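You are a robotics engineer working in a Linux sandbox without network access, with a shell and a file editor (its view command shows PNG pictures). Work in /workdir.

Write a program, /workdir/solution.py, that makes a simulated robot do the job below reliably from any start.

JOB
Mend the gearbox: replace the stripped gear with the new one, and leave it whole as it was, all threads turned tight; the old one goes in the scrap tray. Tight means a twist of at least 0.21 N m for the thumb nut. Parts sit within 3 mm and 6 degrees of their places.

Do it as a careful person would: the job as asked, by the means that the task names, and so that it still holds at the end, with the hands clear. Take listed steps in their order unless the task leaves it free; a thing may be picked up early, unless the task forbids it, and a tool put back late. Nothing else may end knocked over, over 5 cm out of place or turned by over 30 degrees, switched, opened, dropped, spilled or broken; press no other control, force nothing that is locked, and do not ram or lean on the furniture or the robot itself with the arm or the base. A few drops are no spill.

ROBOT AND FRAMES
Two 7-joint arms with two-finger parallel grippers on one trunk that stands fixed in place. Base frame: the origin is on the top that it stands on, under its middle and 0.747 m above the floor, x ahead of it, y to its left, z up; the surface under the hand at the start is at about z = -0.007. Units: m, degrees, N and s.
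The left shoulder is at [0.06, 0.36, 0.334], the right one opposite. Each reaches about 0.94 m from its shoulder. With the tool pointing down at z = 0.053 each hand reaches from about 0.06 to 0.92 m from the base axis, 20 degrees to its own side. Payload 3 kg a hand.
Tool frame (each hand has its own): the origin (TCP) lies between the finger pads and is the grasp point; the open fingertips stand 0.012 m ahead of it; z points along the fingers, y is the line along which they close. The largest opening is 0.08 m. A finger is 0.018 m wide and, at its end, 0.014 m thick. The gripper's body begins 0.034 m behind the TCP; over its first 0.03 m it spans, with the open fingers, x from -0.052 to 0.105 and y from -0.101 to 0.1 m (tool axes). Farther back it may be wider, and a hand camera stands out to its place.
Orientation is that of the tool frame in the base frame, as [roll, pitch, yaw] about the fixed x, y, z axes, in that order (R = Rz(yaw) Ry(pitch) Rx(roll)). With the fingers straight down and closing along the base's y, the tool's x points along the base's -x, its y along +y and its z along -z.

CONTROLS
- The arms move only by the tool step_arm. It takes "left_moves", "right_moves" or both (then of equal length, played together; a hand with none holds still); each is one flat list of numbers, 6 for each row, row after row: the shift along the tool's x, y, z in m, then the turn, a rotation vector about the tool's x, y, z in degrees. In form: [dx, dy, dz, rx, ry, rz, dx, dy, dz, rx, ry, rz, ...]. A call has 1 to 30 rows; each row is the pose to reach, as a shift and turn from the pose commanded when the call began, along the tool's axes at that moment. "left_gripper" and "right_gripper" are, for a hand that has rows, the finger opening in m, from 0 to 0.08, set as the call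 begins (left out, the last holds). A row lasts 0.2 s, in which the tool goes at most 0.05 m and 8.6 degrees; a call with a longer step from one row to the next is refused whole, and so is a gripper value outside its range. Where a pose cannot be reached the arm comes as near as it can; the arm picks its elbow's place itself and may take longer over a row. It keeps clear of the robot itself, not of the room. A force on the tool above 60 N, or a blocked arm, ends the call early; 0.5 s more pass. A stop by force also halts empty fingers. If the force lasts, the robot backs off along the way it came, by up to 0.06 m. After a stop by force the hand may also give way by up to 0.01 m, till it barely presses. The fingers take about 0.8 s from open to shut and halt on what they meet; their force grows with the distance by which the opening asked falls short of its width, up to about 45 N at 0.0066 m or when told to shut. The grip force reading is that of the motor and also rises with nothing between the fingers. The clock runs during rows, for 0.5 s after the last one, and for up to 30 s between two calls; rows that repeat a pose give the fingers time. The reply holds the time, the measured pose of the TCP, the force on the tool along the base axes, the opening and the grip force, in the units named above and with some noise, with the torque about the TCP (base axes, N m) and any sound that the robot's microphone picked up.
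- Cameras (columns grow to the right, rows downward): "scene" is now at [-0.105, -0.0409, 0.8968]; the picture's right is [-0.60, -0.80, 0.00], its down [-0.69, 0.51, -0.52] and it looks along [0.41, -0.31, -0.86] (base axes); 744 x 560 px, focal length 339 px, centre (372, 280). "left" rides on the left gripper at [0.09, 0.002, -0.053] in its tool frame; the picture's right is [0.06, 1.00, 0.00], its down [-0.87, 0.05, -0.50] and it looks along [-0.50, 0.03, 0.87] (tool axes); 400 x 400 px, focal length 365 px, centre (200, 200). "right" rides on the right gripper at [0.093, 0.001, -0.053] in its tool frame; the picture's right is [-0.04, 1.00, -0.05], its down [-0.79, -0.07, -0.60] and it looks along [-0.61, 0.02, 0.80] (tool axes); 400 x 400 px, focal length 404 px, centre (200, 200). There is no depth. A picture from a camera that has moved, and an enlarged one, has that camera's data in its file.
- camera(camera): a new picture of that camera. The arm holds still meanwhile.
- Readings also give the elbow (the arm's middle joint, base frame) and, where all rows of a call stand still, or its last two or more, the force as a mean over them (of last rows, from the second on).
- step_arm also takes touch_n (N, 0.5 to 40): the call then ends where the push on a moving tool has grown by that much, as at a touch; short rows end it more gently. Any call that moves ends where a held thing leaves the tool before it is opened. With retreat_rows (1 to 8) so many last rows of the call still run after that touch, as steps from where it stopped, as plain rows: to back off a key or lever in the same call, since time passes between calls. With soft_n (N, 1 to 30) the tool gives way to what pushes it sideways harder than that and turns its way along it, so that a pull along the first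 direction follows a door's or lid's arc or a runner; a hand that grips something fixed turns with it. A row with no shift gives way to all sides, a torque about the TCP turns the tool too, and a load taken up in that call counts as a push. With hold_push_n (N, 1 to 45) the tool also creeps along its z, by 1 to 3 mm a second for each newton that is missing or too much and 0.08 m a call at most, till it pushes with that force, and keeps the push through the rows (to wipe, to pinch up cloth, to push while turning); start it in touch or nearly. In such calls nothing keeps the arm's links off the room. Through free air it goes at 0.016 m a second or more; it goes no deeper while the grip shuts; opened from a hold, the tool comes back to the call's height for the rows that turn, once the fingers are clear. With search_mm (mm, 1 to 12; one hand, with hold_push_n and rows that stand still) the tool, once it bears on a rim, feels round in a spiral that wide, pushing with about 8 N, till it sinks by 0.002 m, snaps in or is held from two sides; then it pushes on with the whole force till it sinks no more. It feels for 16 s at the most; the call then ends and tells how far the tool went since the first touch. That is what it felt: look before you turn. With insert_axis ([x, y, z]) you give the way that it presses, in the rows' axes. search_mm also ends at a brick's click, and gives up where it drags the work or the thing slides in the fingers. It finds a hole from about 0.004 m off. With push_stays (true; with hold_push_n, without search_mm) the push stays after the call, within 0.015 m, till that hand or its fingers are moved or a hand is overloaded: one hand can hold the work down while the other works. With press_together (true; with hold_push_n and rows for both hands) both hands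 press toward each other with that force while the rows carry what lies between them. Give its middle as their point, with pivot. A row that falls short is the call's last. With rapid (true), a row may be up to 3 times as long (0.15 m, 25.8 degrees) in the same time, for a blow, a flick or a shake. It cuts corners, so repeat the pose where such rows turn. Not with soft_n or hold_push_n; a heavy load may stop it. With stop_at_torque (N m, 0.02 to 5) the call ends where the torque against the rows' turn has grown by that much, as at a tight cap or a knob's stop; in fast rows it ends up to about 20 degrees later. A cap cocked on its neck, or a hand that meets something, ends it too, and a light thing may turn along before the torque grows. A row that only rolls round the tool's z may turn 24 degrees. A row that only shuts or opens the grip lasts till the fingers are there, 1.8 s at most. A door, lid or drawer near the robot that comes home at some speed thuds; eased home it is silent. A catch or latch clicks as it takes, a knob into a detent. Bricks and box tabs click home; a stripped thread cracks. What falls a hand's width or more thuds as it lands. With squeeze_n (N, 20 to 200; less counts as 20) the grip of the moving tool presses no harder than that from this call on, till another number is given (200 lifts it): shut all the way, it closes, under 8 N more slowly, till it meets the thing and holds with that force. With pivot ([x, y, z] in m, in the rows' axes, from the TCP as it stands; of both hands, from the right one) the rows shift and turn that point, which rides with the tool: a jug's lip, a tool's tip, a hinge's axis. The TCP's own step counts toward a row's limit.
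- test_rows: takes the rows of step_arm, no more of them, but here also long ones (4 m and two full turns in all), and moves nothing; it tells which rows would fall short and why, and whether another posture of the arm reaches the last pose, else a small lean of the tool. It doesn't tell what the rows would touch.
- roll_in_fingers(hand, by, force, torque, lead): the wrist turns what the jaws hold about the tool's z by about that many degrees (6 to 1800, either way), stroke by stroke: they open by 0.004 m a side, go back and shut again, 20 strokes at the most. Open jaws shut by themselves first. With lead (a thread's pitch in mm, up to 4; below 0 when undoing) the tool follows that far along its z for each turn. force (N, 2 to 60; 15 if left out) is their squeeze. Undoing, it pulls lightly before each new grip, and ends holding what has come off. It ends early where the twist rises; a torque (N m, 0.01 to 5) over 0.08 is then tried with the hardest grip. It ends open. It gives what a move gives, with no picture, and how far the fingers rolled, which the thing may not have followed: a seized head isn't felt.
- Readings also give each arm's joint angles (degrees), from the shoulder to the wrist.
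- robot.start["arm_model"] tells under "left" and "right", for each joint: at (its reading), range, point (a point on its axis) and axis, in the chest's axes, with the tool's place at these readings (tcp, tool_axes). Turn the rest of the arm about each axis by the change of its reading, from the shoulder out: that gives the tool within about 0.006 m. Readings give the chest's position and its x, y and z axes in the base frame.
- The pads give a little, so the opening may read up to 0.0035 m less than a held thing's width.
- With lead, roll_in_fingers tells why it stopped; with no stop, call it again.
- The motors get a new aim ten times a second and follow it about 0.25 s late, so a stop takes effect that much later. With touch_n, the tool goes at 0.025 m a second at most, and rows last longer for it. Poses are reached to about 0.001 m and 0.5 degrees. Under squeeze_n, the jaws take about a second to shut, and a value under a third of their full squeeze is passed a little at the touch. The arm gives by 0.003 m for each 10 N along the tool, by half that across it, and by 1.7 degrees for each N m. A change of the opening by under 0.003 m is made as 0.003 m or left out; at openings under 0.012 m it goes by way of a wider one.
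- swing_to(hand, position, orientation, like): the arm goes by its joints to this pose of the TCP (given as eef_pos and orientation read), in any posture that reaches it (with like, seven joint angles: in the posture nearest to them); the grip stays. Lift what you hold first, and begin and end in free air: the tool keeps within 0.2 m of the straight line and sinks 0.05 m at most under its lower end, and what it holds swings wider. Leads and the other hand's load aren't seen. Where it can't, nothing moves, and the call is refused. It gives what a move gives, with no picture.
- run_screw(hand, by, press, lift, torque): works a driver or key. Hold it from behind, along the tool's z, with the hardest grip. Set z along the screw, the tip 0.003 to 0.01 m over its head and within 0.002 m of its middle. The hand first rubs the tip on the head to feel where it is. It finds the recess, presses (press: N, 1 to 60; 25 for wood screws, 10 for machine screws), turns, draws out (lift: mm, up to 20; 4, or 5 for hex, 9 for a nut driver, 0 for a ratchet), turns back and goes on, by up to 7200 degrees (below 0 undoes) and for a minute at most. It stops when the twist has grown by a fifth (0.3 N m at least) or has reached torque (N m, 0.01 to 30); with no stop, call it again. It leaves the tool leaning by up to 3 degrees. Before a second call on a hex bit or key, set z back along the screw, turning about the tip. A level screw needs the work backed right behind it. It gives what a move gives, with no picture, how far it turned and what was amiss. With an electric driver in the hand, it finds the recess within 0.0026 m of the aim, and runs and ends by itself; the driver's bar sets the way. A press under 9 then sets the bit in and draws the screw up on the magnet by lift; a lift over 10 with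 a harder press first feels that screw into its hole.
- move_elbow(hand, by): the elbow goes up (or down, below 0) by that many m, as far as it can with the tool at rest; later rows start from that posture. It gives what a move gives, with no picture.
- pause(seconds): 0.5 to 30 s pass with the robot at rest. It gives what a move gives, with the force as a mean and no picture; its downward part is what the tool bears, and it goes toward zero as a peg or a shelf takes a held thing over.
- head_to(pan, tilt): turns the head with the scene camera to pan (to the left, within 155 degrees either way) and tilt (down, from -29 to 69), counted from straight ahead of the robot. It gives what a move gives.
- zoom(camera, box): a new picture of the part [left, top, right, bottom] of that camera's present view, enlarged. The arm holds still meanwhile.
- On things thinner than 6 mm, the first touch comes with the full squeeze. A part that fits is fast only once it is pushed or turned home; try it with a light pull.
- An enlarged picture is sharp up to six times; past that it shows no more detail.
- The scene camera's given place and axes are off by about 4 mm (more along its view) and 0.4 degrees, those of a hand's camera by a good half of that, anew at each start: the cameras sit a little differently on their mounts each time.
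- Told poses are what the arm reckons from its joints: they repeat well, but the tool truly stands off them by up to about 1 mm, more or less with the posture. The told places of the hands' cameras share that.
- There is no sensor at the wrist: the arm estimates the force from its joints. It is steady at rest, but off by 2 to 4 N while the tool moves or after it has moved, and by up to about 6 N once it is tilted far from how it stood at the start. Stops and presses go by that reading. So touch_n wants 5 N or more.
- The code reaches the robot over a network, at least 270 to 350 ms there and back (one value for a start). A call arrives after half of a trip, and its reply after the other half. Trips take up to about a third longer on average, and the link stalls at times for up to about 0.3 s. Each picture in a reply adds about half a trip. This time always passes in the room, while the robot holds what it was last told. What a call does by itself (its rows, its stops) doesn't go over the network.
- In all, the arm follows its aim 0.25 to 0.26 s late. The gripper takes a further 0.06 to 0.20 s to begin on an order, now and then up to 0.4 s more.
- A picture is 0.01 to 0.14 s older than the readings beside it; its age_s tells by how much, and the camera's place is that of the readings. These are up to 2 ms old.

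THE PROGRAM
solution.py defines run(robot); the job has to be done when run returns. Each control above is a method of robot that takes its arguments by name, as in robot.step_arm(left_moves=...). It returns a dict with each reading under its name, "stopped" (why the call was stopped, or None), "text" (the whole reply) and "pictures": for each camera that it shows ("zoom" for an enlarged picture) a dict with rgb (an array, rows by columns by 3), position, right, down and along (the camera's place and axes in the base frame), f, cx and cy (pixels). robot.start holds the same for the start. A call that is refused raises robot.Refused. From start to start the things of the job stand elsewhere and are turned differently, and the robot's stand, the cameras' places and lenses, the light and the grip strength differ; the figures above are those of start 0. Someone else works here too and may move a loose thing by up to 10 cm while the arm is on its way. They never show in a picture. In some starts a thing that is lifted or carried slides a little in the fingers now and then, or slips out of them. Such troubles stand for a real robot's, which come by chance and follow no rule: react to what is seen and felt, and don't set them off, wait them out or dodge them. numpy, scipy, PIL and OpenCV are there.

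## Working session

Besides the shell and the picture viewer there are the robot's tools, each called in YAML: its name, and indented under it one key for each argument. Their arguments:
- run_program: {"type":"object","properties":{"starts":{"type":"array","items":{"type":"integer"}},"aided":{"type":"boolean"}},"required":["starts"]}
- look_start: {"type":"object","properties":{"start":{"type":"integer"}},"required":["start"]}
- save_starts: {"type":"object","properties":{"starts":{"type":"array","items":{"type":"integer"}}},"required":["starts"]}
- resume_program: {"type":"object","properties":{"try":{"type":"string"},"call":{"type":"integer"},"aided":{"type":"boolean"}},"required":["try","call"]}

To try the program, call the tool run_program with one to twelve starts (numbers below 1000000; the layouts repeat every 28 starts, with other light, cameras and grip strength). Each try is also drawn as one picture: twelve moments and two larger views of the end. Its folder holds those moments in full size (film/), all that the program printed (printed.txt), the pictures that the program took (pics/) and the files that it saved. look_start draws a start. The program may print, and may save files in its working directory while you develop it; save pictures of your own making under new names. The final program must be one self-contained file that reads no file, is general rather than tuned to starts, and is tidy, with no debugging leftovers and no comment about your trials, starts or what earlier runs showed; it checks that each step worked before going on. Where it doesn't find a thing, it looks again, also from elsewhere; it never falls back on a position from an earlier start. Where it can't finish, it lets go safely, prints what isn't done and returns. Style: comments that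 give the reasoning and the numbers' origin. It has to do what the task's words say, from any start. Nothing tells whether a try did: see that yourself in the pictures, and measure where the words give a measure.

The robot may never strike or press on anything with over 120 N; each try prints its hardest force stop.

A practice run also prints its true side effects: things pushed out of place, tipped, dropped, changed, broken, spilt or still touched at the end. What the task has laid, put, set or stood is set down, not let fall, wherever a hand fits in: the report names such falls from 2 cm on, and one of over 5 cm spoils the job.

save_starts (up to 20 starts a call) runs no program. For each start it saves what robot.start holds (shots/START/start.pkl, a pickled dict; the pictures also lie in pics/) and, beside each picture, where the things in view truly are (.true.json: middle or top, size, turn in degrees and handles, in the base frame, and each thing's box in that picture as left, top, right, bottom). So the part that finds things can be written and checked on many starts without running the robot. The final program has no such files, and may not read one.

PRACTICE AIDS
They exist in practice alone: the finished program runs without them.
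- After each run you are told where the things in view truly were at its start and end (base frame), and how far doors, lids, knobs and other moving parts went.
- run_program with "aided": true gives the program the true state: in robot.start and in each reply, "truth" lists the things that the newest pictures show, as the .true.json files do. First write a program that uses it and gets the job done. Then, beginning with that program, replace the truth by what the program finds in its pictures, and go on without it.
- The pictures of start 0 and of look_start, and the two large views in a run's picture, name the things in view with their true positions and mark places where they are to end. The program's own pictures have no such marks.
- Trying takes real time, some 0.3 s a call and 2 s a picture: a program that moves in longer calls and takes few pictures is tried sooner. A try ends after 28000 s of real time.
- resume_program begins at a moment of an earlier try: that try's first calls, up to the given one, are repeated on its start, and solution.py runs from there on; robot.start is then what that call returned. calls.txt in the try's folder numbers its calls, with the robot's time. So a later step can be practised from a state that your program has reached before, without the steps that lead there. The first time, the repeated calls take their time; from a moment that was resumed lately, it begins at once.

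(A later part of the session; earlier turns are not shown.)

```bash
cd /workdir && sed -n 1,440p src/job.py
```

```text
# ---------------------------------------------------------------- the job

class Mender(Handler):

    TIGHT = 0.21  # N m, as the job asks
    LEAD = 0.00075  # of the studs' thread in half a turn, give or take a fifth
    PRESSES = (9, 16, 23, 30)  # N, down on a nut; with more, the pads slide off it
    THREAD_END = NUT_SEAT + 0.009  # where a loose nut's underside rests on the stud's point

    def __init__(self, robot):
        super().__init__(robot)
        self.home = None  # where the gearbox was found
        self.berth = None  # where the hand last had room to work on it
        self.strokes = 0  # the most half turns that a nut took to come off
        self.press = self.PRESSES[0]  # what it last took to hold the gearbox still

    # ---- getting to know the place

    def scene_view(self, **box):
        reply = self.robot.zoom(camera="scene", **box) if box else self.robot.camera(camera="scene")
        view = View(reply["pictures"]["zoom" if box else "scene"])
        for arm in self.arms:
            cover_arm(view, arm)
        return view

    def survey_views(self, found):
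        """Views of the table: the head's first, then the hands' of what the shoulders hide,
        and of the rest of their reach for as long as a thing is missing."""
        wide = self.scene_view()
        self.table.find_top(wide)
        self.table.find_leaflets(wide)
        self.table.cover_leaflets(wide)
        self.table.note(wide)
        size = np.array(wide.open.shape[::-1])
        half = size * 3 // 16  # enlarged so far, a gear's teeth show
        for y in (-0.53, 0, 0.53):
            middle = np.clip(wide.pixels(np.array([0.33, y, 0])).astype(int), half, size - half)
            yield self.scene_view(box=np.r_[middle - half, middle + half].tolist())
        for radius, azimuths in ((0.33, (-60, -15, 30)), (0.24, (-85, -40, 10, 70)), (0.56, (-45, -10, 25, 60))):
            for self.arm in self.arms:
                for azimuth in azimuths:
                    point = self.arm.place(azimuth * self.arm.inward, radius, self.table.z)
                    beside = radius == 0.33 and self.box.pose and length(point - self.box.pose.p) < 0.4
                    if self.table.top[self.table.index(point)] and (beside or len(found) < 3):
                        view = self.look_at(point, 0.48, tilts=(30, 0))
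                        if view:
                            yield view
                if self.arm.p[2] < 0.55:
                    self.arm.tuck(15 * self.arm.inward)

    def survey(self):
        for arm in sorted(self.arms, key=lambda arm: -arm.p[1] * arm.inward):
            arm.tuck(15 * arm.inward)
        self.robot.head_to(pan=0, tilt=62)
        self.table, found = Table(), {}
        things = {thing.name: thing for thing in (self.box, self.new_gear, self.tray)}
        for view in self.survey_views(found):
            self.table.cover_leaflets(view)
            self.table.note(view)
            for name, (score, pose) in spot_things(self.table, view).items():
                if score > found.get(name, 0.33 if name == "new gear" else 0.42):
                    found[name], things[name].pose = score, pose
        for name, thing in things.items():
            if name not in found:
                raise Trouble(f"the {name} is nowhere to be seen")
            self.table.bare |= self.table.patch(thing.hull(), 0.025)

    def choose_arm(self):
        """One arm does all; the other stands aside."""
        costs = []
        for self.arm in self.arms:
            goal, cost = self.box.pose, 0.0
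            if not self.workable(goal, self.heights(self.box)):
                able = all(self.side_stances(None))
                goal = able and self.work_place()
                if not goal:
                    goal, cost = able and self.work_place(self.new_gear), 0.2
                cost += length(goal.xy - self.box.pose.xy) if goal else 2.0
            for stance in self.side_stances(None):
                cost += 0.002 * abs(stance[2]) + max(self.arm.radius(stance[0]) - 0.6, 0) * 3 if stance else 3.0
            costs.append(cost)
        self.arm, idle = [self.arms[i] for i in np.argsort(costs)]
        idle.tuck((-20 if idle.radius(self.box.pose.p) < 0.55 else 15) * idle.inward)

    @contextmanager
    def box_at(self, pose):
        """For planning: things as they would be with the gearbox there, or gone."""
        poses = {thing: thing.pose for thing in self.loose_things()}
        self.move_box(pose)
        yield
        for thing, pose in poses.items():
            thing.pose = pose

    def side_stances(self, box, *ignored):
        """How the hand would get at the loose parts and the tray."""
        with self.box_at(box):
            parts = [part for part in self.loose_things() if part in self.parts and part not in ignored]
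            return [self.grasp(part) for part in parts] + [self.tray_stance(self.TILTS)]

    def riders(self):
        """The parts that have fallen on the gearbox."""
        return [thing for thing in self.loose_things() if thing.bottom(thing.pose) > self.table.z + 0.02]

    def move_box(self, pose):
        old = self.box.pose
        for thing in self.riders() if pose else ():
            p = pose.p + pose.R @ old.R.T @ (thing.pose.p - old.p)
            thing.pose = thing.pose.moved(p, yaw=thing.pose.yaw + pose.yaw - old.yaw)
        self.box.pose = pose

    def drawing(self, *shown):
        """The gearbox as it now is. Parts whose turn is unsure only hide edges."""
        shape = Shape().add(HOUSING)
        for part in self.parts:
            if part.fitted:
                shape.add(part.shape, *part.seat, drawn=part in shown)
        return shape

    def redraw_box(self):
        self.box.shape = self.drawing(self.bridge)

    def find_box(self):
        """The gearbox may have swung about a nut that was turned. If both its ends are
        elsewhere, someone else has moved it, and that isn't mine to undo."""
        before = self.box.pose
        self.find(self.box)
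        if min(self.shifts(before, self.box.pose)) > 0.02:
            self.home = self.home.moved(self.home.xy + self.box.pose.xy - before.xy)

    def box_views(self):
        for end, distance, roll, tilt in ((-1, 0.13, -120, 0), (1, 0.13, -90, 0), (0, 0.33, -60, 35), (0, 0.17, -60, 35),
                                          (-1, 0.14, 0, 40), (1, 0.14, 0, 40), (0, 0.28, 0, 40), (1, 0.3, 60, 35),
                                          (-1, 0.13, 90, 0), (1, 0.13, 90, 0), (0, 0.33, 150, 0)):
            point = self.box.pose.on(end * STUD_X, NUT_SEAT).p
            headings = [self.arm.heading_for(point, roll * self.arm.sense + by) for by in (0, 25, -25)]
            yield self.look_at(point, distance, headings, sorted(range(0, 61, 10), key=lambda t: abs(t - tilt)))

    def measure_box(self):
        """Looks at the gearbox from all sides, near and far. An error in the camera's mount
        goes with the hand while the gearbox stays, which tells the two apart."""
        box, arm = self.box, self.arm
        self.find(box)
        gaze = arm.R @ arm.gaze
        views = [view for view in self.box_views() if view]
        if not views:
            raise Trouble("the hand can't get a look at the gearbox")
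        doubt, shape, fits = doubts(0.005, 3, z=0.004, size=0.04), self.drawing(self.bridge, *self.nuts), []
        # Along its view the camera may be off by more than the edges lie apart, and with it the
        # first find, which the gearbox's unknown size has shifted too. So the fit has many starts.
        for shift, by_size in product(np.linspace(-0.012, 0.012, 5), (-0.007, 0, 0.007)):
            pose, mount = box.pose.moved(box.pose.p + (shift + by_size) * gaze), np.r_[shift * arm.gaze, 0, 0, 0]
            for reach in (0.008, 0.003):
                pose = fit(shape, pose, views, doubt, reach, mount)
            fits.append((likeness(shape, pose, views), pose, list(mount)))
        _, pose, arm.mount[:] = max(fits)
        self.redraw_box()
        pose = fit(box.shape, pose, views, doubt, 0.002, arm.mount)
        score, pose = best_fit(box.shape, turned(pose, (0, 180)), views, doubt, 0.002)  # the arrow tells the ends apart
        if score < 1.2 * self.SURE:
            arm.mount[:] = 0
            raise Trouble("the views of the gearbox don't agree")
        box.pose, self.table.z, self.leeway = pose, pose.z, {}
        for thing in (self.tray, self.new_gear):
            thing.pose = thing.pose._replace(z=pose.z)
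        self.new_gear.pose = self.new_gear.pose._replace(size=pose.size)
        for nut in self.nuts:
            nut.pose = nut.pose or self.seat(nut)
        for view in views:
            self.table.cover_leaflets(view)
            self.table.note(view)

    # ---- walking the gearbox to where the hand can turn its nuts, and back

    def along_box(self, part, box, heights):
        """The stance that takes the bridge or the gear at its seat, or None."""
        p = self.grip_point(part, box.on(*part.seat), 0)
        askew = (0,) if part is self.bridge else (0, 20, -20, 40, -40)  # the fingers pass the step gear
        for heading in sorted((box.yaw + end + angle for end in (0, 180) for angle in askew),
                              key=lambda heading: abs(self.arm.roll_for(p, heading) - self.arm.mid_roll)):
            if self.allows(heights, OPEN_HAND, p, heading, 0):
                return p, heading, 0
        return None

    def workable(self, box, heights, margin=0.0):
        for nut in self.nuts:
            p = self.grip_point(nut, box.on(*nut.seat), 0)
            rolls = self.arm.mid_roll + np.linspace(-115, 115, 11)
            if not (0.321 + margin < self.arm.radius(p) < 0.7 - margin and all(
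                    self.allows(heights, OPEN_HAND, p, self.arm.heading_for(p, roll), 0) for roll in rolls)):
                return False
        return all(self.along_box(part, box, heights) for part in (self.bridge, self.old_gear))

    def in_reach(self):
        """Whether the hand can work on the gearbox. The margins allow for a nudge of 1 cm."""
        if self.workable(self.box.pose, self.heights(self.box)):
            self.berth = self.box.pose
        return self.berth is not None and self.off_by(self.box.pose, self.berth) < 0.01

    def nut_stance(self, nut, box, heading, tilt, heights):
        """The stance that takes a nut on its stud, or the bare stud; None if there is no room."""
        p = self.grip_point(nut, box.on(*nut.seat), tilt) + nut.fitted * nut.slack * UP
        x, y, z = ((OPEN_HAND @ tool_axes(heading, tilt).T + p - box.p) @ box.R / box.size).T
        on_bridge = np.any((abs(x) < 0.095) & (abs(y) < 0.018) & (z < NUT_SEAT))
        return (p, heading, tilt) if not on_bridge and self.allows(heights, OPEN_HAND, p, heading, tilt) else None

    def lead(self, box, nut, goal, heights, room, share=1.0):
        """Plans to lead one end of the gearbox, by its nut, straight to where that end is
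        at the goal, or a share of that way. The other end trails, and the hand turns along, so
        that the nut isn't twisted. Gives the gearbox's last pose and the hand's stances, or None."""
        half = np.sign(nut.seat[0]) * 0.095
        front, back, target = box.on(half, 0).xy, box.on(-half, 0).xy, goal.on(half, 0).xy
        poses = []
        for front in np.linspace(front, front + share * (target - front), int(length(target - front) / 0.008) + 2):
            way = (front - back) / length(front - back) * abs(half) * box.size
            back = front - 2 * way
            poses.append(box.moved(front - way, yaw=bearing(way / half)))
        gaps = [room[self.table.index(pose.to_base(FOOTPRINT))].min() for pose in poses + [goal]]
        if min(gaps) < min(0.015, gaps[0] - 0.005, gaps[-1] - 0.005):
            return None
        for tilt, heading in product(self.TILTS, self.headings(front)):
            def stance(pose):
                return self.nut_stance(nut, pose, heading + pose.yaw - poses[-1].yaw, tilt, heights)
            if all(map(stance, poses[-1:] + poses)):
                return poses[-1], [stance(pose) for pose in poses]
        return None

    def ends_in_turn(self, box, goal):
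        """The nuts in the order to try them: pulling is steadier than pushing."""
        def merit(nut):
            way = goal.on(*nut.seat).xy - box.on(*nut.seat).xy
            return length(way) + 0.5 * np.sign(nut.seat[0]) * way @ unit(box.yaw)
        return sorted(self.nuts, key=merit, reverse=True)

    def next_lead(self, box, goal, heights, room):
        """The first of at most two leads that bring the gearbox to the goal, or None."""
        nuts = self.ends_in_turn(box, goal)
        for nut, other in (nuts, nuts[::-1]):
            plan = self.lead(box, nut, goal, heights, room)
            if plan and (self.off_by(plan[0], goal) < 0.008 or self.lead(plan[0], other, goal, heights, room)):
                return nut, plan[1]
        return None

    def any_lead(self, box, goal, heights, room):
        """A lead that at least brings the gearbox nearer, or None."""
        for share, nut in product((1, 0.85, 0.6, 0.3), self.ends_in_turn(box, goal)):
            plan = self.lead(box, nut, goal, heights, room, share)
            if plan and sum(self.shifts(plan[0], goal)) < sum(self.shifts(box, goal)) - 0.005:
                return nut, plan[1]
        return None

    def shifts(self, box, goal):
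        return [length(box.on(*nut.seat).xy - goal.on(*nut.seat).xy) for nut in self.nuts]

    def off_by(self, box, goal):
        return max(self.shifts(box, goal))

    def floor_plan(self, *ignored):
        """The heights without the gearbox, and each cell's distance from the nearest thing."""
        heights = self.heights(self.box, *self.riders(), *ignored)
        free = self.table.top & (heights <= self.table.z)
        return heights, (ndimage.distance_transform_edt(free) - ndimage.distance_transform_edt(~free)) * self.table.CELL

    def places(self, suits, spacing, turns, *ignored):
        """Poses of the gearbox that suit, and can be reached and left again; the nearest first."""
        box = self.box.pose
        heights, room = self.floor_plan(*ignored)
        goals = [(length(spot - box.xy) + 0.001 * abs(angle), box.moved(spot, yaw=box.yaw + angle))
                 for spot in grid(box.xy, 0.36, spacing)
                 if 0.32 < self.arm.radius(spot) < 0.68 and room[self.table.index(spot)] > 0.055
                 for angle in np.linspace(-80, 80, turns)]
        goals = (goal for _, goal in sorted(goals) if room[self.table.index(goal.to_base(FOOTPRINT))].min() > 0.02)
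        return (goal for goal in islice(filter(suits, goals), 150)
                if self.next_lead(box, goal, heights, room) and self.next_lead(goal, self.home or box, heights, room))

    def work_place(self, *ignored):
        """The nearest pose in which the gearbox can be worked on and blocks nothing, or None."""
        wider = ndimage.maximum_filter(self.floor_plan(*ignored)[0], 5)  # a walk ends up to 1 cm off
        blocked = self.side_stances(None, *ignored).count(None)  # by other things than the gearbox
        goals = self.places(lambda goal: self.workable(goal, wider, 0.012), 0.015, 17, *ignored)
        return next((goal for goal in goals if self.side_stances(goal, *ignored).count(None) == blocked), None)

    def walk(self, goal, there):
        """The gearbox weighs nearly what a hand may carry, so it is walked like a cupboard:
        one end at a time, just clear of the table."""
        arm = self.arm
        for _ in range(9):
            way = self.box.pose, goal, *self.floor_plan()
            plan = not there() and (self.next_lead(*way) or self.any_lead(*way))
            if not plan:
                return
            nut, stances = plan
            p, heading, tilt = stances[0]
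            self.go(p + 0.035 * UP, heading, tilt, grip=0.05)
            self.reach_down(p)
            if nut.fitted:
                self.close_on(nut)
            else:
                arm.jaws(0)
            nut.tight = False  # the gearbox's drag may turn it back
            lift = 0.006 * UP  # of which the arm's give takes 4 mm
            arm.line(p + lift, step=0.002)
            arm.play([(q + lift, tool_axes(heading, tilt)) for q, heading, tilt in stances])
            arm.line(at(arm.aim_p, p[2]), step=0.002)
            arm.jaws(0.05)
            yaw = self.box.pose.yaw + wrap(arm.stance()[1] - heading)
            self.move_box(self.box.pose.moved(arm.p[:2], yaw=yaw).on(-nut.seat[0], 0))
            self.rise(0.04)
            self.find(self.box)

    def make_room(self):
        self.berth = None
        self.choose_arm()
        self.measure_box()
        self.home = self.home or self.box.pose
        self.bring_in_reach()

    def bring_in_reach(self):
        if self.in_reach():
            return
        if self.held:
            raise Trouble("the gearbox is no longer where the hand can work on it")
        self.look_round(self.box)
        goal = self.work_place()
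        if not goal:
            goal = not self.new_gear.fitted and self.work_place(self.new_gear)
            if not goal:
                raise Trouble("there is no place where the hand can turn the nuts")
            self.pick(self.new_gear)
            self.park(self.table.patch(np.r_[self.box.hull(), self.box.hull(goal)], 0.03))
        self.walk(goal, self.in_reach)
        self.measure_box()
        if not self.in_reach():
            raise Trouble("the hand has no room to turn the nuts")

    def set_free(self, part):
        """Takes other parts, and then the gearbox, away from a part that lies against them."""
        def free(box):
            with self.box_at(box):
                return self.grasp(part, bold=True)

        if part.fell or part not in self.loose_things():
            return
        self.table.move_leaflets_off(part.hull())
        around = self.table.patch(part.hull(), 0.07)
        for other in (*self.nuts, self.new_gear, self.bridge):
            near = other is not part and other in self.loose_things() and np.any(around & self.table.patch(other.hull()))
            if near and not free(self.box.pose) and self.grasp(other, bold=True):
                self.pick(other)
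                self.park(around)
        if not free(self.box.pose) and free(None):
            berth = self.box.pose
            self.walk(next(self.places(lambda goal: self.off_by(goal, berth) > 0.03 and free(goal), 0.04, 5), self.home),
                      lambda: free(self.box.pose))
            self.pick(part)
            self.park(self.table.patch(self.box.hull(berth), 0.03))

    def put_back(self):
        def way_is_open():
            box = self.box.pose
            return self.off_by(box, self.home) < 0.02 or self.next_lead(box, self.home, *self.floor_plan())

        self.find_box()
        self.home = self.home._replace(z=self.box.pose.z, size=self.box.pose.size)
        if not way_is_open():
            self.walk(next(self.places(bool, 0.03, 9), self.home), way_is_open)
        self.walk(self.home, lambda: self.off_by(self.box.pose, self.home) < 0.003)

    # ---- nuts

    def over_nut(self, nut, roll):
        """Brings the open jaws round a nut on its stud."""
        self.find_box()
        self.bring_in_reach()
        nut.pose = self.seat(nut).on(0, nut.slack)
        p = self.grip_point(nut, nut.pose, 0)
        self.go(p + 0.03 * UP, self.arm.heading_for(p, roll), 0, grip=self.grip_opening(nut))
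        self.reach_down(p)

    def roll_to(self, roll):
        """The turn, in whole eighths, that brings the hand nearest to this roll."""
        p, heading, _ = self.arm.stance()
        return 45 * round((roll - self.arm.roll_for(p, heading)) / 45)

    def wind_back(self, nut, roll, z):
        """Opens the jaws and turns them round the nut, ready for the next stroke."""
        arm = self.arm
        arm.spin(self.roll_to(arm.mid_roll + roll), grip=self.grip_width(nut) + 0.01, z=z)
        p, (_, lean, wring, *_) = arm.aim_p, abs(arm.reading("joint angles"))
        if lean > 3:
            arm.ease()
        elif wring > 20:  # while the upper arm stands upright, its posture can't be changed
            self.rise(0.06)
            arm.ease()
            self.reach_down(p)

    def find_flats(self, nut):
        """To the pads the nut's rim has eight flats, 2 mm narrower than its corners and good
        for twice the twist. Three widths, 15 degrees apart, tell where they are."""
        arm, wide = self.arm, self.grip_width(nut) + 0.01
        widths = []
        for angle in (-15, 15, 15):
            arm.spin(angle, grip=wide)
            self.close_on(nut)
            widths.append(arm.opening)
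        corner = bearing(widths @ unit(np.array([-120, 0, 120]))) / 8
        arm.spin(wrap(corner + 22.5, 45) - 15, grip=wide)

    def comes_up(self):
        """A light pull: the arm gives by 3 mm at 10 N, so a nut on its thread stays behind, or
        else comes with half the gearbox's weight."""
        arm = self.arm
        start = arm.p[2]
        arm.line(at(arm.aim_p, start + 0.003), step=0.002)
        return arm.p[2] > start + 0.0018 and arm.reading("ft_force")[2] > -4.5

    def twist(self, nut, angle, press=PRESSES[0], step=5, limit=2.0):
        """Grips a nut, turns it clockwise and lets go. Tells the twist that it took, or None if
        the fingers slid down it. The gearbox stands loose, and on a smooth table it turns
        sooner than a tight nut, so it is pressed down meanwhile."""
        arm = self.arm
        p, heading, tilt = arm.stance()
        tilt = round(tilt)
        # The arm gives by 0.4 mm a newton, and swerves outward by a third of that.
        low = p - 0.0004 * press * at(unit(arm.azimuth(p)) / 3, 1)
        poses = [(q, tool_axes(heading, tilt)) for q in np.linspace(p, low, 2 + press // 20)[1:]]
        angles = np.linspace(0, angle, int(abs(angle) / step) + 2)[1:]
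        poses += [(low, tool_axes(heading - by, tilt)) for by in angles]
        stopped = arm.play([(p, arm.aim_R)] + poses, grip=0, stop_at_torque=limit)
        if stopped and "torque" not in stopped:
            raise Trouble(f"the hand was {stopped}")
        strained = arm.reading("ft_torque")[2]
        held = abs(arm.opening - self.grip_width(nut)) < 0.005 and arm.p[2] > p[2] - 0.0025
        arm.line(at(p, arm.p[2]))
        arm.jaws(self.grip_width(nut) + 0.01)
        twist = limit if stopped else strained - arm.reading("ft_torque")[2]  # the reading's zero drifts
        if stopped or length(arm.p - p) > 0.0015:
            p += arm.R[:, 1] * (arm.R[:, 1] @ (arm.p - p))  # this way the jaws have centred the hand
            arm.line(arm.aim_p + 0.002 * UP)
```

```bash
cd /workdir && sed -n 441,881p src/job.py
```

```text
            arm.resync(1.0)
            arm.line(p, tool_axes(arm.stance()[1], tilt))
        return twist if held else None

    def swing(self, nut):
        """How far the gearbox is seen to have turned along with the nut between the jaws."""
        box, x = self.box.pose, nut.seat[0]
        view = self.picture()
        for angles in (range(-56, 29, 4), range(32, 304, 4)):
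            guesses = [pose.on(-x, 0) for pose in turned(box.on(x, 0), angles)]
            score, seen = best_fit(self.box.shape, guesses, [view], doubts(0.002, 3), 0.003)
            if score > 0.9 * self.SURE:
                swing = wrap(seen.yaw - box.yaw)
                return swing if abs(swing) > 5 else 0.0  # so close a view may be 2 degrees off
        return 0.0

    def follow_swing(self, nut):
        x = nut.seat[0]
        self.move_box(turned(self.box.pose.on(x, 0), [self.swing(nut)])[0].on(-x, 0))

    def break_free(self, nut):
        """Loosens a nut by a flick, which the gearbox's mass resists too. A second flick,
        without pressing, proves that it runs."""
        def sticks(press):
            self.twist(nut, -22.5, press, step=24)
            if swing := self.swing(nut):
                self.twist(nut, swing, 0, step=3)
                self.follow_swing(nut)
            return swing

        if all(sticks(press) or sticks(0) for press in self.PRESSES + self.PRESSES[2:]):
            raise Trouble("the thumb nut does not break free")

    def unscrew(self, nut):
        """Ends with the nut loose in the jaws. One that has fallen back on its stud is only
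        lifted: turned, it would catch the thread and drag the gearbox round."""
        def is_off():
            z = arm.p[2]
            if nut.slack < 0.4 * end or not self.comes_up():
                return False
            nut.pose = nut.pose.moved(at(arm.p, self.seat(nut).z + end + arm.p[2] - z))
            self.follow_swing(nut)
            return True

        arm = self.arm
        self.over_nut(nut, arm.mid_roll - 90)
        seated = self.grip_point(nut, self.seat(nut), 0)[2]
        end = (self.THREAD_END - NUT_SEAT) * nut.pose.size
        if nut.slack < 0.4 * end:
            self.find_flats(nut)
            self.break_free(nut)
        else:
            self.close_on(nut)
            if is_off():
                return
        for stroke in range(1, 25):
            nut.slack = min(nut.slack + 1.2 * self.LEAD, end)  # it may have sat short of tight
            arm.spin(self.roll_to(arm.mid_roll + 90), grip=0, z=seated + nut.slack)
            if abs(arm.opening - self.grip_width(nut)) > 0.005:
                raise Trouble("the jaws lost the thumb nut")
            if is_off():
                self.strokes = max(self.strokes, stroke)
                return
            self.wind_back(nut, -90, seated + nut.slack)
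        raise Trouble("the thumb nut does not come off")

    def start_nut(self, nut):
        """Sets a nut on its stud and turns it till the thread has it; only then may the jaws open."""
        arm = self.arm
        self.bring_in_reach()
        self.pick_upright(nut)
        p = self.seat(nut).p
        self.offer(nut, STUD_TOP, arm.heading_for(p, arm.mid_roll + 110))
        for attempt in range(4):
            arm.line(at(arm.aim_p, arm.p[2] - self.height_over(self.THREAD_END) - 0.005), step=0.002, touch_n=6)
            if attempt or self.height_over(self.THREAD_END) > 0.0015:
                self.feel_for_hole()
            arm.spin(-220, step=12, z=arm.p[2] - 0.002)
            self.check_grip()
            if not self.comes_up():
                nut.fitted, nut.slack, self.held = True, self.THREAD_END - NUT_SEAT - 2 * self.LEAD, None
                arm.jaws(self.grip_opening(nut))
                self.rise(0.03)
                return self.redraw_box()
            arm.spin(220)
        raise Trouble("the thumb nut does not catch its thread")

    def draw_tight(self, nut, bears=True):
        """Turns a nut on by degrees till the twist proves it tight, pressing harder while that
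        stays low. One that isn't known to bear is left as soon as it seems to run free."""
        twists, excess, press, most = [], 0.0, self.press, self.PRESSES[-1]
        for _ in range(12):
            twist = self.twist(nut, 2.5, press)
            if twist is None:
                press = most = max(press - 7, 0)
                continue
            twists.append(twist)
            # A reading scatters by 0.1 N m, so what they show above the mark has to add up to four times that.
            excess = max(excess + twist - self.TIGHT, 0.0)
            if excess >= 0.4:
                self.press = press
                return True
            if not bears and np.mean(twists) < 0.13:  # a running nut takes 0.04 N m
                return False
            if twist < self.TIGHT + 0.12:
                press = min(press + 7, most)
        return len(twists) > 5 and np.mean(twists[-6:]) > self.TIGHT + 0.04

    def make_fast(self, nut, bears=True):
        """Draws a nut tight and leaves it. A gearbox that has turned along is turned back by the nut,
        unpressed; a little too far, as the nut then has to be proved again."""
        if not self.draw_tight(nut, bears):
            return False
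        nut.tight, nut.slack = True, 0.0
        if (swing := self.swing(nut)) < -7:
            self.twist(nut, swing - 5, 0, step=3)
            nut.tight = self.draw_tight(nut)
        heading = self.arm.stance()[1]
        self.rise(0.04)
        self.find_box()
        nut.flats = heading - self.box.pose.yaw
        return True

    def run_down(self, nut, free_strokes=0):
        """Turns a nut down its thread till it is tight on the bridge: briskly as far as it is
        sure to run free, then in parts so small that the gearbox can't swing far."""
        arm = self.arm
        self.over_nut(nut, arm.mid_roll + 90)
        seated = self.grip_point(nut, self.seat(nut), 0)[2]
        for _ in range(free_strokes):
            nut.slack = max(nut.slack - self.LEAD, 0)
            stopped = arm.spin(-180, grip=0, z=seated + nut.slack, stop_at_torque=0.45)
            self.wind_back(nut, 90, seated + nut.slack)
            if stopped:
                break
        self.find_flats(nut)
        slides = 0
        for _ in range(140):
            if self.roll_to(arm.mid_roll - 80) >= 0:
                nut.slack = max(nut.slack - self.LEAD, 0)
                self.wind_back(nut, 90, seated + nut.slack)
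            twist = self.twist(nut, 22.5, limit=0.25)
            swung = bool(self.swing(nut))
            if (swung or twist is None or twist > 0.17) and self.make_fast(nut, swung):
                return
            slides += twist is None
            if swung or slides > 3:
                break
        raise Trouble("the thumb nut does not come down tight")

    def put_nut_on(self, nut):
        if nut.fitted:
            self.run_down(nut)
        else:
            self.start_nut(nut)
            self.run_down(nut, self.strokes - 4)  # the start took over one, and the last one off was partly idle
        height = self.height_on_seat(nut)
        if height is None or height > 0.0025:
            raise Trouble("the thumb nut is not down on the bridge")
        if height < -0.0025:  # its rim is 5 mm lower then
            self.lay_aside(nut)
            nut.fell = True
            raise Trouble("the thumb nut was upside down")

    def tighten(self, nut):
        """Draws a nut tight again. So little a turn can also be made with a tilted hand,
        wherever the gearbox stands, if need be off the nut's flats."""
        box, heights = self.box.pose, self.heights(self.box)
        headings = sorted(box.yaw + nut.flats + np.arange(0, 360, 45),
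                          key=lambda heading: abs(self.arm.roll_for(self.seat(nut).p, heading)))
        sweeps = [(0, 10, -10, -20)] + [(askew, askew - 6) for askew in (0, 8, -8, 15, -15, 22)]
        for sweep, tilt, heading in product(sweeps, self.TILTS, headings):
            stances = [self.nut_stance(nut, box, heading + angle, tilt, heights) for angle in sweep]
            if all(stances):
                p, heading, tilt = stances[0]
                self.go(p + 0.035 * UP, heading, tilt, grip=self.grip_opening(nut))
                self.reach_down(p)
                if not self.make_fast(nut):
                    self.rise(0.04)
                    self.run_down(nut)
                return
        raise Trouble("the hand has no room to tighten the thumb nut")

    def finish(self):
        """Leading the gearbox may loosen a nut, and tightening a nut may turn the gearbox."""
        self.put_back()
        for nut in self.nuts:
            if not nut.tight:
                self.tighten(nut)
        if not all(nut.tight for nut in self.nuts):
            raise Trouble("a thumb nut does not get tight")
        if self.off_by(self.box.pose, self.home) > 0.03:
            raise Trouble("the gearbox is not back in its place")

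    # ---- parts off and on

    def seat_stance(self, part):
        stance = self.along_box(part, self.box.pose, self.heights(self.box))
        if stance is None:
            self.berth = None
            raise Trouble(f"the hand has no room at the {part.name}'s seat")
        return stance

    def lift_off(self, part):
        """Takes a part off the gearbox, straight up over the studs."""
        arm = self.arm
        if part in self.nuts:
            self.unscrew(part)
        else:
            self.find_box()
            self.bring_in_reach()
            part.pose = self.seat(part).on(0, part.slack)
            p, heading, tilt = self.seat_stance(part)
            self.go(p + (part.slack + 0.03) * UP, heading, tilt, grip=self.grip_opening(part))
            self.reach_down(p + part.slack * UP)
            self.close_on(part)
        self.take_hold(part)
        start, clear = arm.aim_p, arm.aim_p + (0.006 - self.height_over(STUD_TOP)) * UP
        for _ in range(4):
            if not arm.line(clear, step=0.004, touch_n=10) or arm.opening < self.held_width - 0.006:
                if arm.reading("ft_force")[2] < -6:  # the gearbox hangs on it
                    break
                part.fitted = False
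                self.redraw_box()
                return self.check_grip()
            self.wiggle(2)
        arm.line(start, step=0.002)
        raise Trouble(f"the {part.name} is stuck")

    def lay_aside(self, part):
        if part.fitted:
            self.lift_off(part)
        elif self.held is not part:
            self.pick(part)
        self.park()

    def tray_stance(self, tilts):
        """The stance that stands a gear in the tray: in the middle, or up to 12 mm from it."""
        heights, points = self.heights(self.old_gear), hand_points(0.034)
        floor = self.tray.pose.on(0, TRAY_FLOOR)._replace(size=self.new_gear.pose.size)
        for tilt, shift, heading in product(tilts, [np.zeros(2), *circle(0.012, 0, 8)], self.headings(floor.p)):
            stance = self.grip_point(self.old_gear, floor.moved(floor.xy + shift), tilt), heading, tilt
            if self.allows(heights, points, *stance):
                return stance
        return None

    def into_tray(self, gear, p, heading, tilt):
        """Stands the held gear in the tray, if a last look shows that still there; tells whether it did."""
        tray = self.tray
        self.go(p + 0.04 * UP, heading, tilt)
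        view = self.picture(of_load=True)
        self.follow_slide(view)
        view.cover(gear.hull(self.held_pose(self.hold)))
        floor = at(p, tray.pose.on(0, TRAY_FLOOR).z)
        score, seen = best_fit(tray.shape, [tray.pose], [view], doubts(0.004, 5))
        if score < self.SURE or length(seen.xy - tray.pose.xy) > 0.006:
            before = tray.pose
            self.find(tray)
            if length(tray.pose.xy - before.xy) > 0.006:
                return False
        placed = self.set_down(*self.stance_for(floor, heading, tilt))
        self.find(tray)
        if not placed:
            return False
        gear.pose = gear.pose._replace(z=floor[2])
        self.find(gear)
        return abs(tray.pose.R.T @ (gear.pose.p - tray.pose.p)).max() < 0.028 and gear.pose.lean < 15

    def scrap(self, gear):
        self.find(self.tray)
        if gear.fitted:
            self.lift_off(gear)
        for _ in range(6):
            if stance := self.held and self.tray_stance([self.level_tilt()]):
                if self.into_tray(gear, *stance):
                    return
                continue
            # A tray close to the shoulder takes a tilted hand, and so a new grip on the gear.
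            if self.held:
                self.park()
            stance = self.tray_stance(self.TILTS)
            if stance is None:
                raise Trouble("the hand can't get at the tray")
            self.pick(gear, [tilt for tilt in self.TILTS if self.tray_stance([tilt - 2]) and self.tray_stance([tilt + 2])]
                      or [stance[2]])
        raise Trouble("the stripped gear does not get into the tray")

    def height_over(self, z):
        """How far the held part's underside is above this height of the gearbox's drawing."""
        return self.held_pose(self.hold).z - self.box.pose.on(0, z).z

    def offer(self, part, entry, heading):
        """Holds a part just above what it goes on, lined up by a last look at both."""
        def stance(z):
            tilt, turn_by = self.level_tilt(), 0.0
            if part not in self.nuts:
                yaw = bearing(tool_axes(heading, tilt) @ self.hold.R[:, 0])
                turn_by = wrap(self.box.pose.yaw - yaw, part.period)
            return self.stance_for(self.box.pose.on(part.seat[0], z).p, heading + turn_by, tilt)

        for _ in range(3):
            self.go(*stance(STUD_TOP + 0.025))
            view = self.picture(of_load=True)
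            self.follow_slide(view)
            view.cover(part.hull(self.held_pose(self.hold)))
            seen = fit(self.box.shape, self.box.pose, [view], doubts(0.002, 1))
            if likeness(self.box.shape, seen, [view]) > 0.7 * self.SURE and self.off_by(seen, self.box.pose) < 0.002:
                break
            self.find_box()
            self.bring_in_reach()
        if abs(self.level_tilt()) > 12:
            raise Trouble(f"the {part.name} has tipped in the fingers")
        self.go(*stance(entry + 0.004))

    def feel_for_hole(self):
        self.arm.play([(self.arm.aim_p, self.arm.aim_R)] * 2, hold_push_n=8, search_mm=3)

    def wiggle(self, angle, sink=0.0):
        p, R = self.arm.aim_p - sink * UP, self.arm.aim_R
        self.arm.play([(p, R @ turn("z", angle * share / 3)) for share in (1, 2, 3, 2, 1, 0, -1, -2, -3, -2, -1, 0)])

    def put_on(self, part):
        """Slides the new gear or the bridge down to its seat."""
        arm, seat = self.arm, part.seat[1]
        if part.fitted:
            self.lift_off(part)
        self.bring_in_reach()
        self.pick_upright(part)
        self.offer(part, STUD_TOP if part is self.bridge else SHAFT_TOP, self.seat_stance(part)[1])
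        for attempt in range(7):
            arm.line(at(arm.aim_p, arm.p[2] - self.height_over(seat) - 0.004), step=0.002, touch_n=6 + attempt)
            self.check_grip()
            gap = self.height_over(seat)
            if gap < 0.003:  # whatever it may catch on is 7 mm or more above the seat
                break
            if part is self.new_gear and gap < 0.014:
                self.wiggle(TOOTH * 0.6, sink=0.002)  # tooth on tooth
            elif attempt % 2:
                self.wiggle(1.5, sink=0.002)
            else:
                self.feel_for_hole()
        else:
            raise Trouble(f"the {part.name} does not go down to its seat")
        self.let_go()
        part.fitted = True
        self.redraw_box()
        height = self.height_on_seat(part)
        if height is None or height > 0.0025:
            raise Trouble(f"the {part.name} is not seen on its seat")

    def height_on_seat(self, part):
        """How far above its seat a part is seen from two sides; None if it isn't there."""
        self.find_box()
        seat = self.seat(part)
        point = seat.on(0, part.height).p
        views = [self.look_at(point, 0.12 + part.radius, tilts=tilts) for tilts in ((0, 15, 30), (40, 30, 50))]
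        yaws = (0,) if part is self.bridge else np.arange(3) * part.period / 3
        guesses = [guess for z in np.arange(-0.004, 0.013, 0.004) for guess in turned(seat.on(0, z), yaws)]
        score, pose = best_fit(part.shape, guesses, [view for view in views if view] or [self.picture()],
                               doubts(0.002, 5, z=0.003), 0.003)
        return pose.z - seat.z if score > self.SURE and length(pose.xy - seat.xy) < 0.003 else None

    def take_stock(self, part):
        """A part may have fallen back on its stud or shaft, or off it."""
        if part is not self.held and (part.fitted or part.fell):
            height = self.height_on_seat(part)
            if part.fitted:
                part.pose = self.seat(part)._replace(z=self.table.z)
            part.fitted, part.fell, part.slack = height is not None, height is None, max(height or 0.0, 0.0)
            self.redraw_box()

    # ---- the whole

    def get_clear(self):
        """After any trouble: the hand lets go, or lays down what it carries, and rises."""
        arm = self.arm
        if self.held and not self.held.fitted:
            if self.table.patch(self.box.hull())[self.table.index(arm.p)]:
                arm.line(arm.aim_p + max(0.01 - self.height_over(STUD_TOP), 0) * UP, step=0.004, touch_n=15)
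            for _ in range(3):
                with suppress(Trouble):
                    self.check_grip()
                    if self.held:
                        self.park()
            if self.held:  # as a last resort, on whatever is below
                arm.line(at(arm.aim_p, self.table.z), step=0.0014, touch_n=6)
                self.let_go()
        elif arm.p[2] < 0.3:
            self.held = None
            arm.jaws(max(arm.opening + 0.01, 0.03))
            self.rise(0.04)

    def attempt(self, name, step, *part):
        """Does a step; after a failure, makes sure of how things are and tries again."""
        troubles = (Trouble, self.robot.Refused)
        for failures in range(6):
            try:
                if failures and self.home:
                    if failures == 3:
                        self.measure_box()
                    self.find_box()
                    if part:
                        self.take_stock(*part)
                    with suppress(Trouble):
                        self.look_round(self.box, *part)
                    if part:
                        self.set_free(*part)
                    if failures > 1:
                        self.berth = None
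                step(*part)
                return True
            except troubles as trouble:
                print(f"Trouble in {name}: {trouble}")
                with suppress(*troubles):
                    self.get_clear()
        return False

    def mend(self):
        first, second = self.nuts
        steps = [("finding the things", self.survey),
                 ("making room to work", self.make_room),
                 ("taking the first nut off", self.lay_aside, first),
                 ("taking the second nut off", self.lay_aside, second),
                 ("taking the bridge off", self.lay_aside, self.bridge),
                 ("putting the stripped gear in the tray", self.scrap, self.old_gear),
                 ("fitting the new gear", self.put_on, self.new_gear),
                 ("fitting the bridge", self.put_on, self.bridge),
                 ("putting the first nut on", self.put_nut_on, first),
                 ("putting the second nut on", self.put_nut_on, second),
                 ("leaving the gearbox in its place, with its nuts tight", self.finish)]
        while steps and self.attempt(*steps[0]):
            del steps[0]
        if steps and self.home:
            self.attempt("putting the gearbox back", self.put_back)
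        with suppress(self.robot.Refused):
            self.arm.tuck(15 * self.arm.inward)
        print("Not done: " + "; ".join(step[0] for step in steps) if steps else "The gearbox is mended.")


def run(robot):
    Mender(robot).mend()
```

```bash
cd /workdir && cat src/table.py
```

```text
# ---------------------------------------------------------------- the table

BALL = Rotation.create_group("I").apply([0.6, 0.0, 0.8])


def cover_arm(view, arm):
    """Strikes an arm out of a picture of the scene: it is as white as paper."""
    bar = 0.075 * at(unit(arm.sense * arm.reading("joint angles")[0] + 90), 0)
    elbow, wrist = arm.reading("elbow"), arm.wrist(arm.p, arm.R)
    for a, b, radius in ((at(arm.shoulder, 0) - [0.05, 0, 0], arm.shoulder, 0.075),
                         (arm.shoulder - bar, arm.shoulder + bar, 0.065),
                         (arm.shoulder, elbow, 0.09), (elbow, wrist, 0.11), (wrist, arm.p + 0.07 * UP, 0.11)):
        view.cover(np.r_[a + radius * BALL, b + radius * BALL])


def cover_fingers(view, arm):
    for side in (-1, 1):
        corners = [[x * half, side * (arm.opening / 2 + y), z] for x in (-1, 1) for half, y, z in (
            (0.011, -0.002, 0.014), (0.011, 0.017, 0.014), (0.013, -0.002, -0.04),
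            (0.013, 0.034, -0.02), (0.013, 0.034, -0.04))]
        view.cover(corners @ arm.R.T + arm.p)


class Table:
    """Where the top has been seen bare, and the leaflets that stand on it."""

    CELL = 0.005
    CORNER = np.array([-0.2, -1.1])

    def __init__(self):
        self.z = -0.005  # the middle of its range, until the gearbox is measured
        self.cells = np.stack(np.mgrid[:230, :440], axis=-1) * self.CELL + self.CORNER
        self.bare = np.zeros(self.cells.shape[:2], bool)
        self.top = ~self.bare
        self.walls = ~self.top
        self.leaflets = []

    def index(self, xy):
        ij = np.round((xy[..., :2] - self.CORNER) / self.CELL).astype(int)
        return tuple(np.moveaxis(np.clip(ij, 0, np.array(self.bare.shape) - 1), -1, 0))

    def patch(self, corners, margin=0.0):
        """The cells under these points' hull."""
        corners = (corners[:, None, :2] + circle(margin + 1e-4, 0, 8)).reshape(-1, 2)
        hull = cv2.convexHull(np.int32((corners - self.CORNER)[:, ::-1] / self.CELL * 16))
        return cv2.fillConvexPoly(np.zeros(self.bare.shape, np.uint8), hull, 1, shift=4) > 0

    def heights(self, arms, small=0.05):
        """How high the things stand that are no part of the job. Where no wood has been seen,
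        a small one may stand."""
        heights = np.where(self.bare | ~self.top, 0.0, small)
        for pose in self.leaflets:
            depth, half, top = pose.size * LEAFLET_CORNER
            # Its foot runs on behind it by a third; 12 mm is the doubt in its place.
            under = self.patch(pose.to_base(LEAFLET.edges[:, 0] * [1.3, 1, 1]), 0.012)
            board = np.minimum(((self.cells - pose.xy) @ unit(pose.yaw) + 0.012) / depth, 1.03) * top
            heights[under] = np.maximum(board[under], 0)
        for arm in arms:
            plate = self.patch(oblong(0.135, 0.105) + arm.shoulder[:2] - [0.04, 0])
            heights[plate] = 0.012
            heights[length(self.cells - arm.shoulder[:2]) < 0.072] = 0.4
        heights[length(self.cells) < 0.08] = 0.4  # the head's mast
        heights[self.walls] = 2.0
        return self.z + heights

    def colours(self, view):
        """Sorts pixels by how their tint differs from the wood's in the same picture,
        which takes out the camera's cast and most of the light."""
        red, green, blue = np.log(cv2.GaussianBlur(view.rgb, (0, 0), 0.8) + 4).transpose(2, 0, 1)
        tints = np.dstack([red - blue, red - green, green])
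        x, y = self.cells.transpose(2, 0, 1)
        points = level(self.cells[self.bare if self.bare.any() else (x > 0) & (x < 0.45) & (abs(y) < 0.3)], self.z)
        points = points[view.shows(points)]
        if len(points) < 50:
            return None
        wood = np.median(sample(tints, view.pixels(points)), axis=0)
        warmth, light = tints[..., 0] / wood[0], green - wood[2]
        redness = tints[..., 1] - wood[1] * np.clip(warmth, 0.6, 1.2)
        kinds = dict(wood=(warmth > 0.62) & (warmth < 1.6) & (abs(redness) < 0.13) & (light > -1.2),
                     pale=(warmth < 0.62) & (warmth > -0.2) & (light > -1.2) & (abs(tints[..., 1]) < 0.3),
                     paper=((warmth < 0.7) & (abs(tints[..., 1]) < 0.35)) * np.clip(2 + 2 * light, 0, 1),
                     lit=light > -0.55,
                     slate=(warmth < 0.4) & (light < 0.1),
                     yellow=(green - blue > 0.5) & (tints[..., 1] > -0.1),
                     red=(tints[..., 1] > wood[1] + 0.15) & (red > wood[1] + wood[2] - 1.6))
        return {name: np.float32(mask) * view.open for name, mask in kinds.items()}

    def note(self, view):
        """Adds the wood that this view shows to what is known to be bare."""
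        kinds = self.colours(view)
        if kinds:
            pixels = view.pixels(level(self.cells.reshape(-1, 2), self.z))
            wood = sample(kinds["wood"], pixels).reshape(self.bare.shape) > 0.5
            self.bare |= ndimage.binary_opening(wood, np.ones((3, 3))) & self.top

    def find_top(self, view):
        """The top is the hull of the well-lit wood: floor and doors are darker."""
        pixels = view.pixels(level(self.cells.reshape(-1, 2), self.z))
        kinds = self.colours(view)
        wood = sample(kinds["wood"] * kinds["lit"], pixels).reshape(self.bare.shape) > 0.5
        wood = ndimage.binary_opening(wood, np.ones((9, 9)))
        if not wood.any():
            raise Trouble("the table top is not to be seen")
        self.top = self.patch(self.cells[wood])
        # A wall may stand right behind the table, or near its ends.
        away = ndimage.distance_transform_edt(~self.top) * self.CELL
        self.walls = away > np.where(self.cells[..., 0] > 0.65, 0, 0.2)

    def find_leaflets(self, view):
        """A leaflet has paper along the inside of its outline and none outside."""
        kinds = self.colours(view)
        paper = cv2.GaussianBlur(2 * kinds["paper"] - view.open, (0, 0), 1.5)
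        spots = self.cells[::2, ::2].reshape(-1, 2)
        spots = spots[(share(kinds["paper"], view, spots, 0.02, self.z) > 0.2) | ~view.shows(level(spots, self.z))]
        spots = spots[(spots[:, 0] > 0.15) & (length(spots) < 0.95)]
        middle = LEAFLET_CORNER * [0.5, 0, 0.5]
        rim = LEAFLET.edges[::3, 0] - middle
        guesses = []
        for yaw in range(-90, 180, 4):
            facing = spots[(spots - view.eye[:2]) @ unit(yaw) > -0.1]
            for size in (0.94, 1.0, 1.06) if len(facing) else ():
                pose = Pose(0, 0, self.z, yaw, size)
                inside, outside = [sample(paper, view.pixels(pose.to_base(middle + rim * scale) + level(facing, 0)[:, None]))
                                   for scale in (0.93, 1.08)]
                scores = np.mean(np.minimum(inside, -outside) + inside, axis=1)
                guesses += [(scores[i], pose.moved(facing[i])) for i in np.argsort(-scores)[:4] if scores[i] > 0.1]
        for _, guess in sorted(guesses, reverse=True)[:150]:
            if all(length(guess.to_base(middle) - known.to_base(middle)) > 0.3 for known in self.leaflets):
                pose = fit(LEAFLET, guess, [view], dict(x=0.02, y=0.02, yaw=4, size=0.04), 0.02)
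                if likeness(LEAFLET, pose, [view]) > 0.45:
                    self.leaflets.append(pose)

    def move_leaflets_off(self, corners):
        """A part that lies against a leaflet shows where that begins, doubt and all."""
        for i, pose in enumerate(self.leaflets):
            x, y, _ = ((corners - pose.p) @ pose.R).T
            if abs(y).min() < LEAFLET_CORNER[1] and -0.012 < x.max() < 0.018:
                self.leaflets[i] = pose.on(x.max() + 0.012, 0)

    def cover_leaflets(self, view):
        """Gearboxes are printed on them."""
        for pose in self.leaflets:
            corners = pose.to_base(LEAFLET.edges[:, 0])
            ahead = corners[(corners - view.eye) @ view.axes[2] > 0.02]
            if len(ahead):
                view.cover(ahead)


def share(mask, view, spots, radius, z):
    """How much of a ring round each spot has this colour."""
    return sample(mask, view.pixels(level(spots, z)[:, None] + level(circle(radius, 0, 12), 0))).mean(axis=1)


def doubts(shift, yaw, **others):
    return dict(x=shift, y=shift, yaw=yaw, **others)


def best_fit(shape, guesses, views, doubt, reach=0.004, judge=likeness):
    """Fits from each guess; gives the best likeness and its pose."""
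    poses = [fit(shape, guess, views, doubt, reach) for guess in guesses]
    return max(((judge(shape, pose, views), pose) for pose in poses), default=(0.0, None))


def turned(pose, angles):
    return [pose._replace(yaw=pose.yaw + angle) for angle in angles]


def spot_things(table, view):
    """The likeliest gearbox, new gear and tray in a view of the table, with their likeness.
    Colour only picks the spots worth trying; the edges decide."""
    kinds = table.colours(view)
    if not kinds:
        return {}
    z = table.z
    spots = grid(np.array([0.3, 0]), 1.0, 0.004)
    spots = spots[view.shows(level(spots, z)) & table.top[table.index(spots)]]
    slate = share(kinds["slate"], view, spots, 0.037, z + HOUSING_TOP)
    yellow = share(kinds["yellow"], view, spots, 0.008, z + NUT_SEAT)
    pale = share(kinds["pale"], view, spots, 0.018, z + 0.009) - share(kinds["pale"], view, spots, 0.04, z)
    red = share(kinds["red"], view, spots, 0.042, z + 0.015)
    found = {}
    finer = (spots[pale > 0.4][:, None] + grid(np.zeros(2), 0.00133, 0.00133)).reshape(-1, 2)  # for the teeth
    for name, shape, likely, step, yaws, twins in (
            ("gearbox", WHOLE, spots[(slate > 0.3) & (yellow > 0.8)], 0.004, range(0, 180, 4), (0, 180)),
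            ("new gear", GEAR, finer, 0.0015, np.arange(4) * TOOTH / 4, (0,)),
            ("tray", TRAY, spots[red > 0.7], 0.004, range(0, 90, 6), (0,))):
        poses = [Pose(0, 0, z, yaw, size) for yaw in yaws for size in (0.94, 1.0, 1.06)]
        guesses = [twin for _, pose in search(shape, poses, likely, step, view) for twin in turned(pose, twins)]
        found[name] = best_fit(shape, guesses, [view], doubts(0.005, 5, size=0.04), step)
    return found
```

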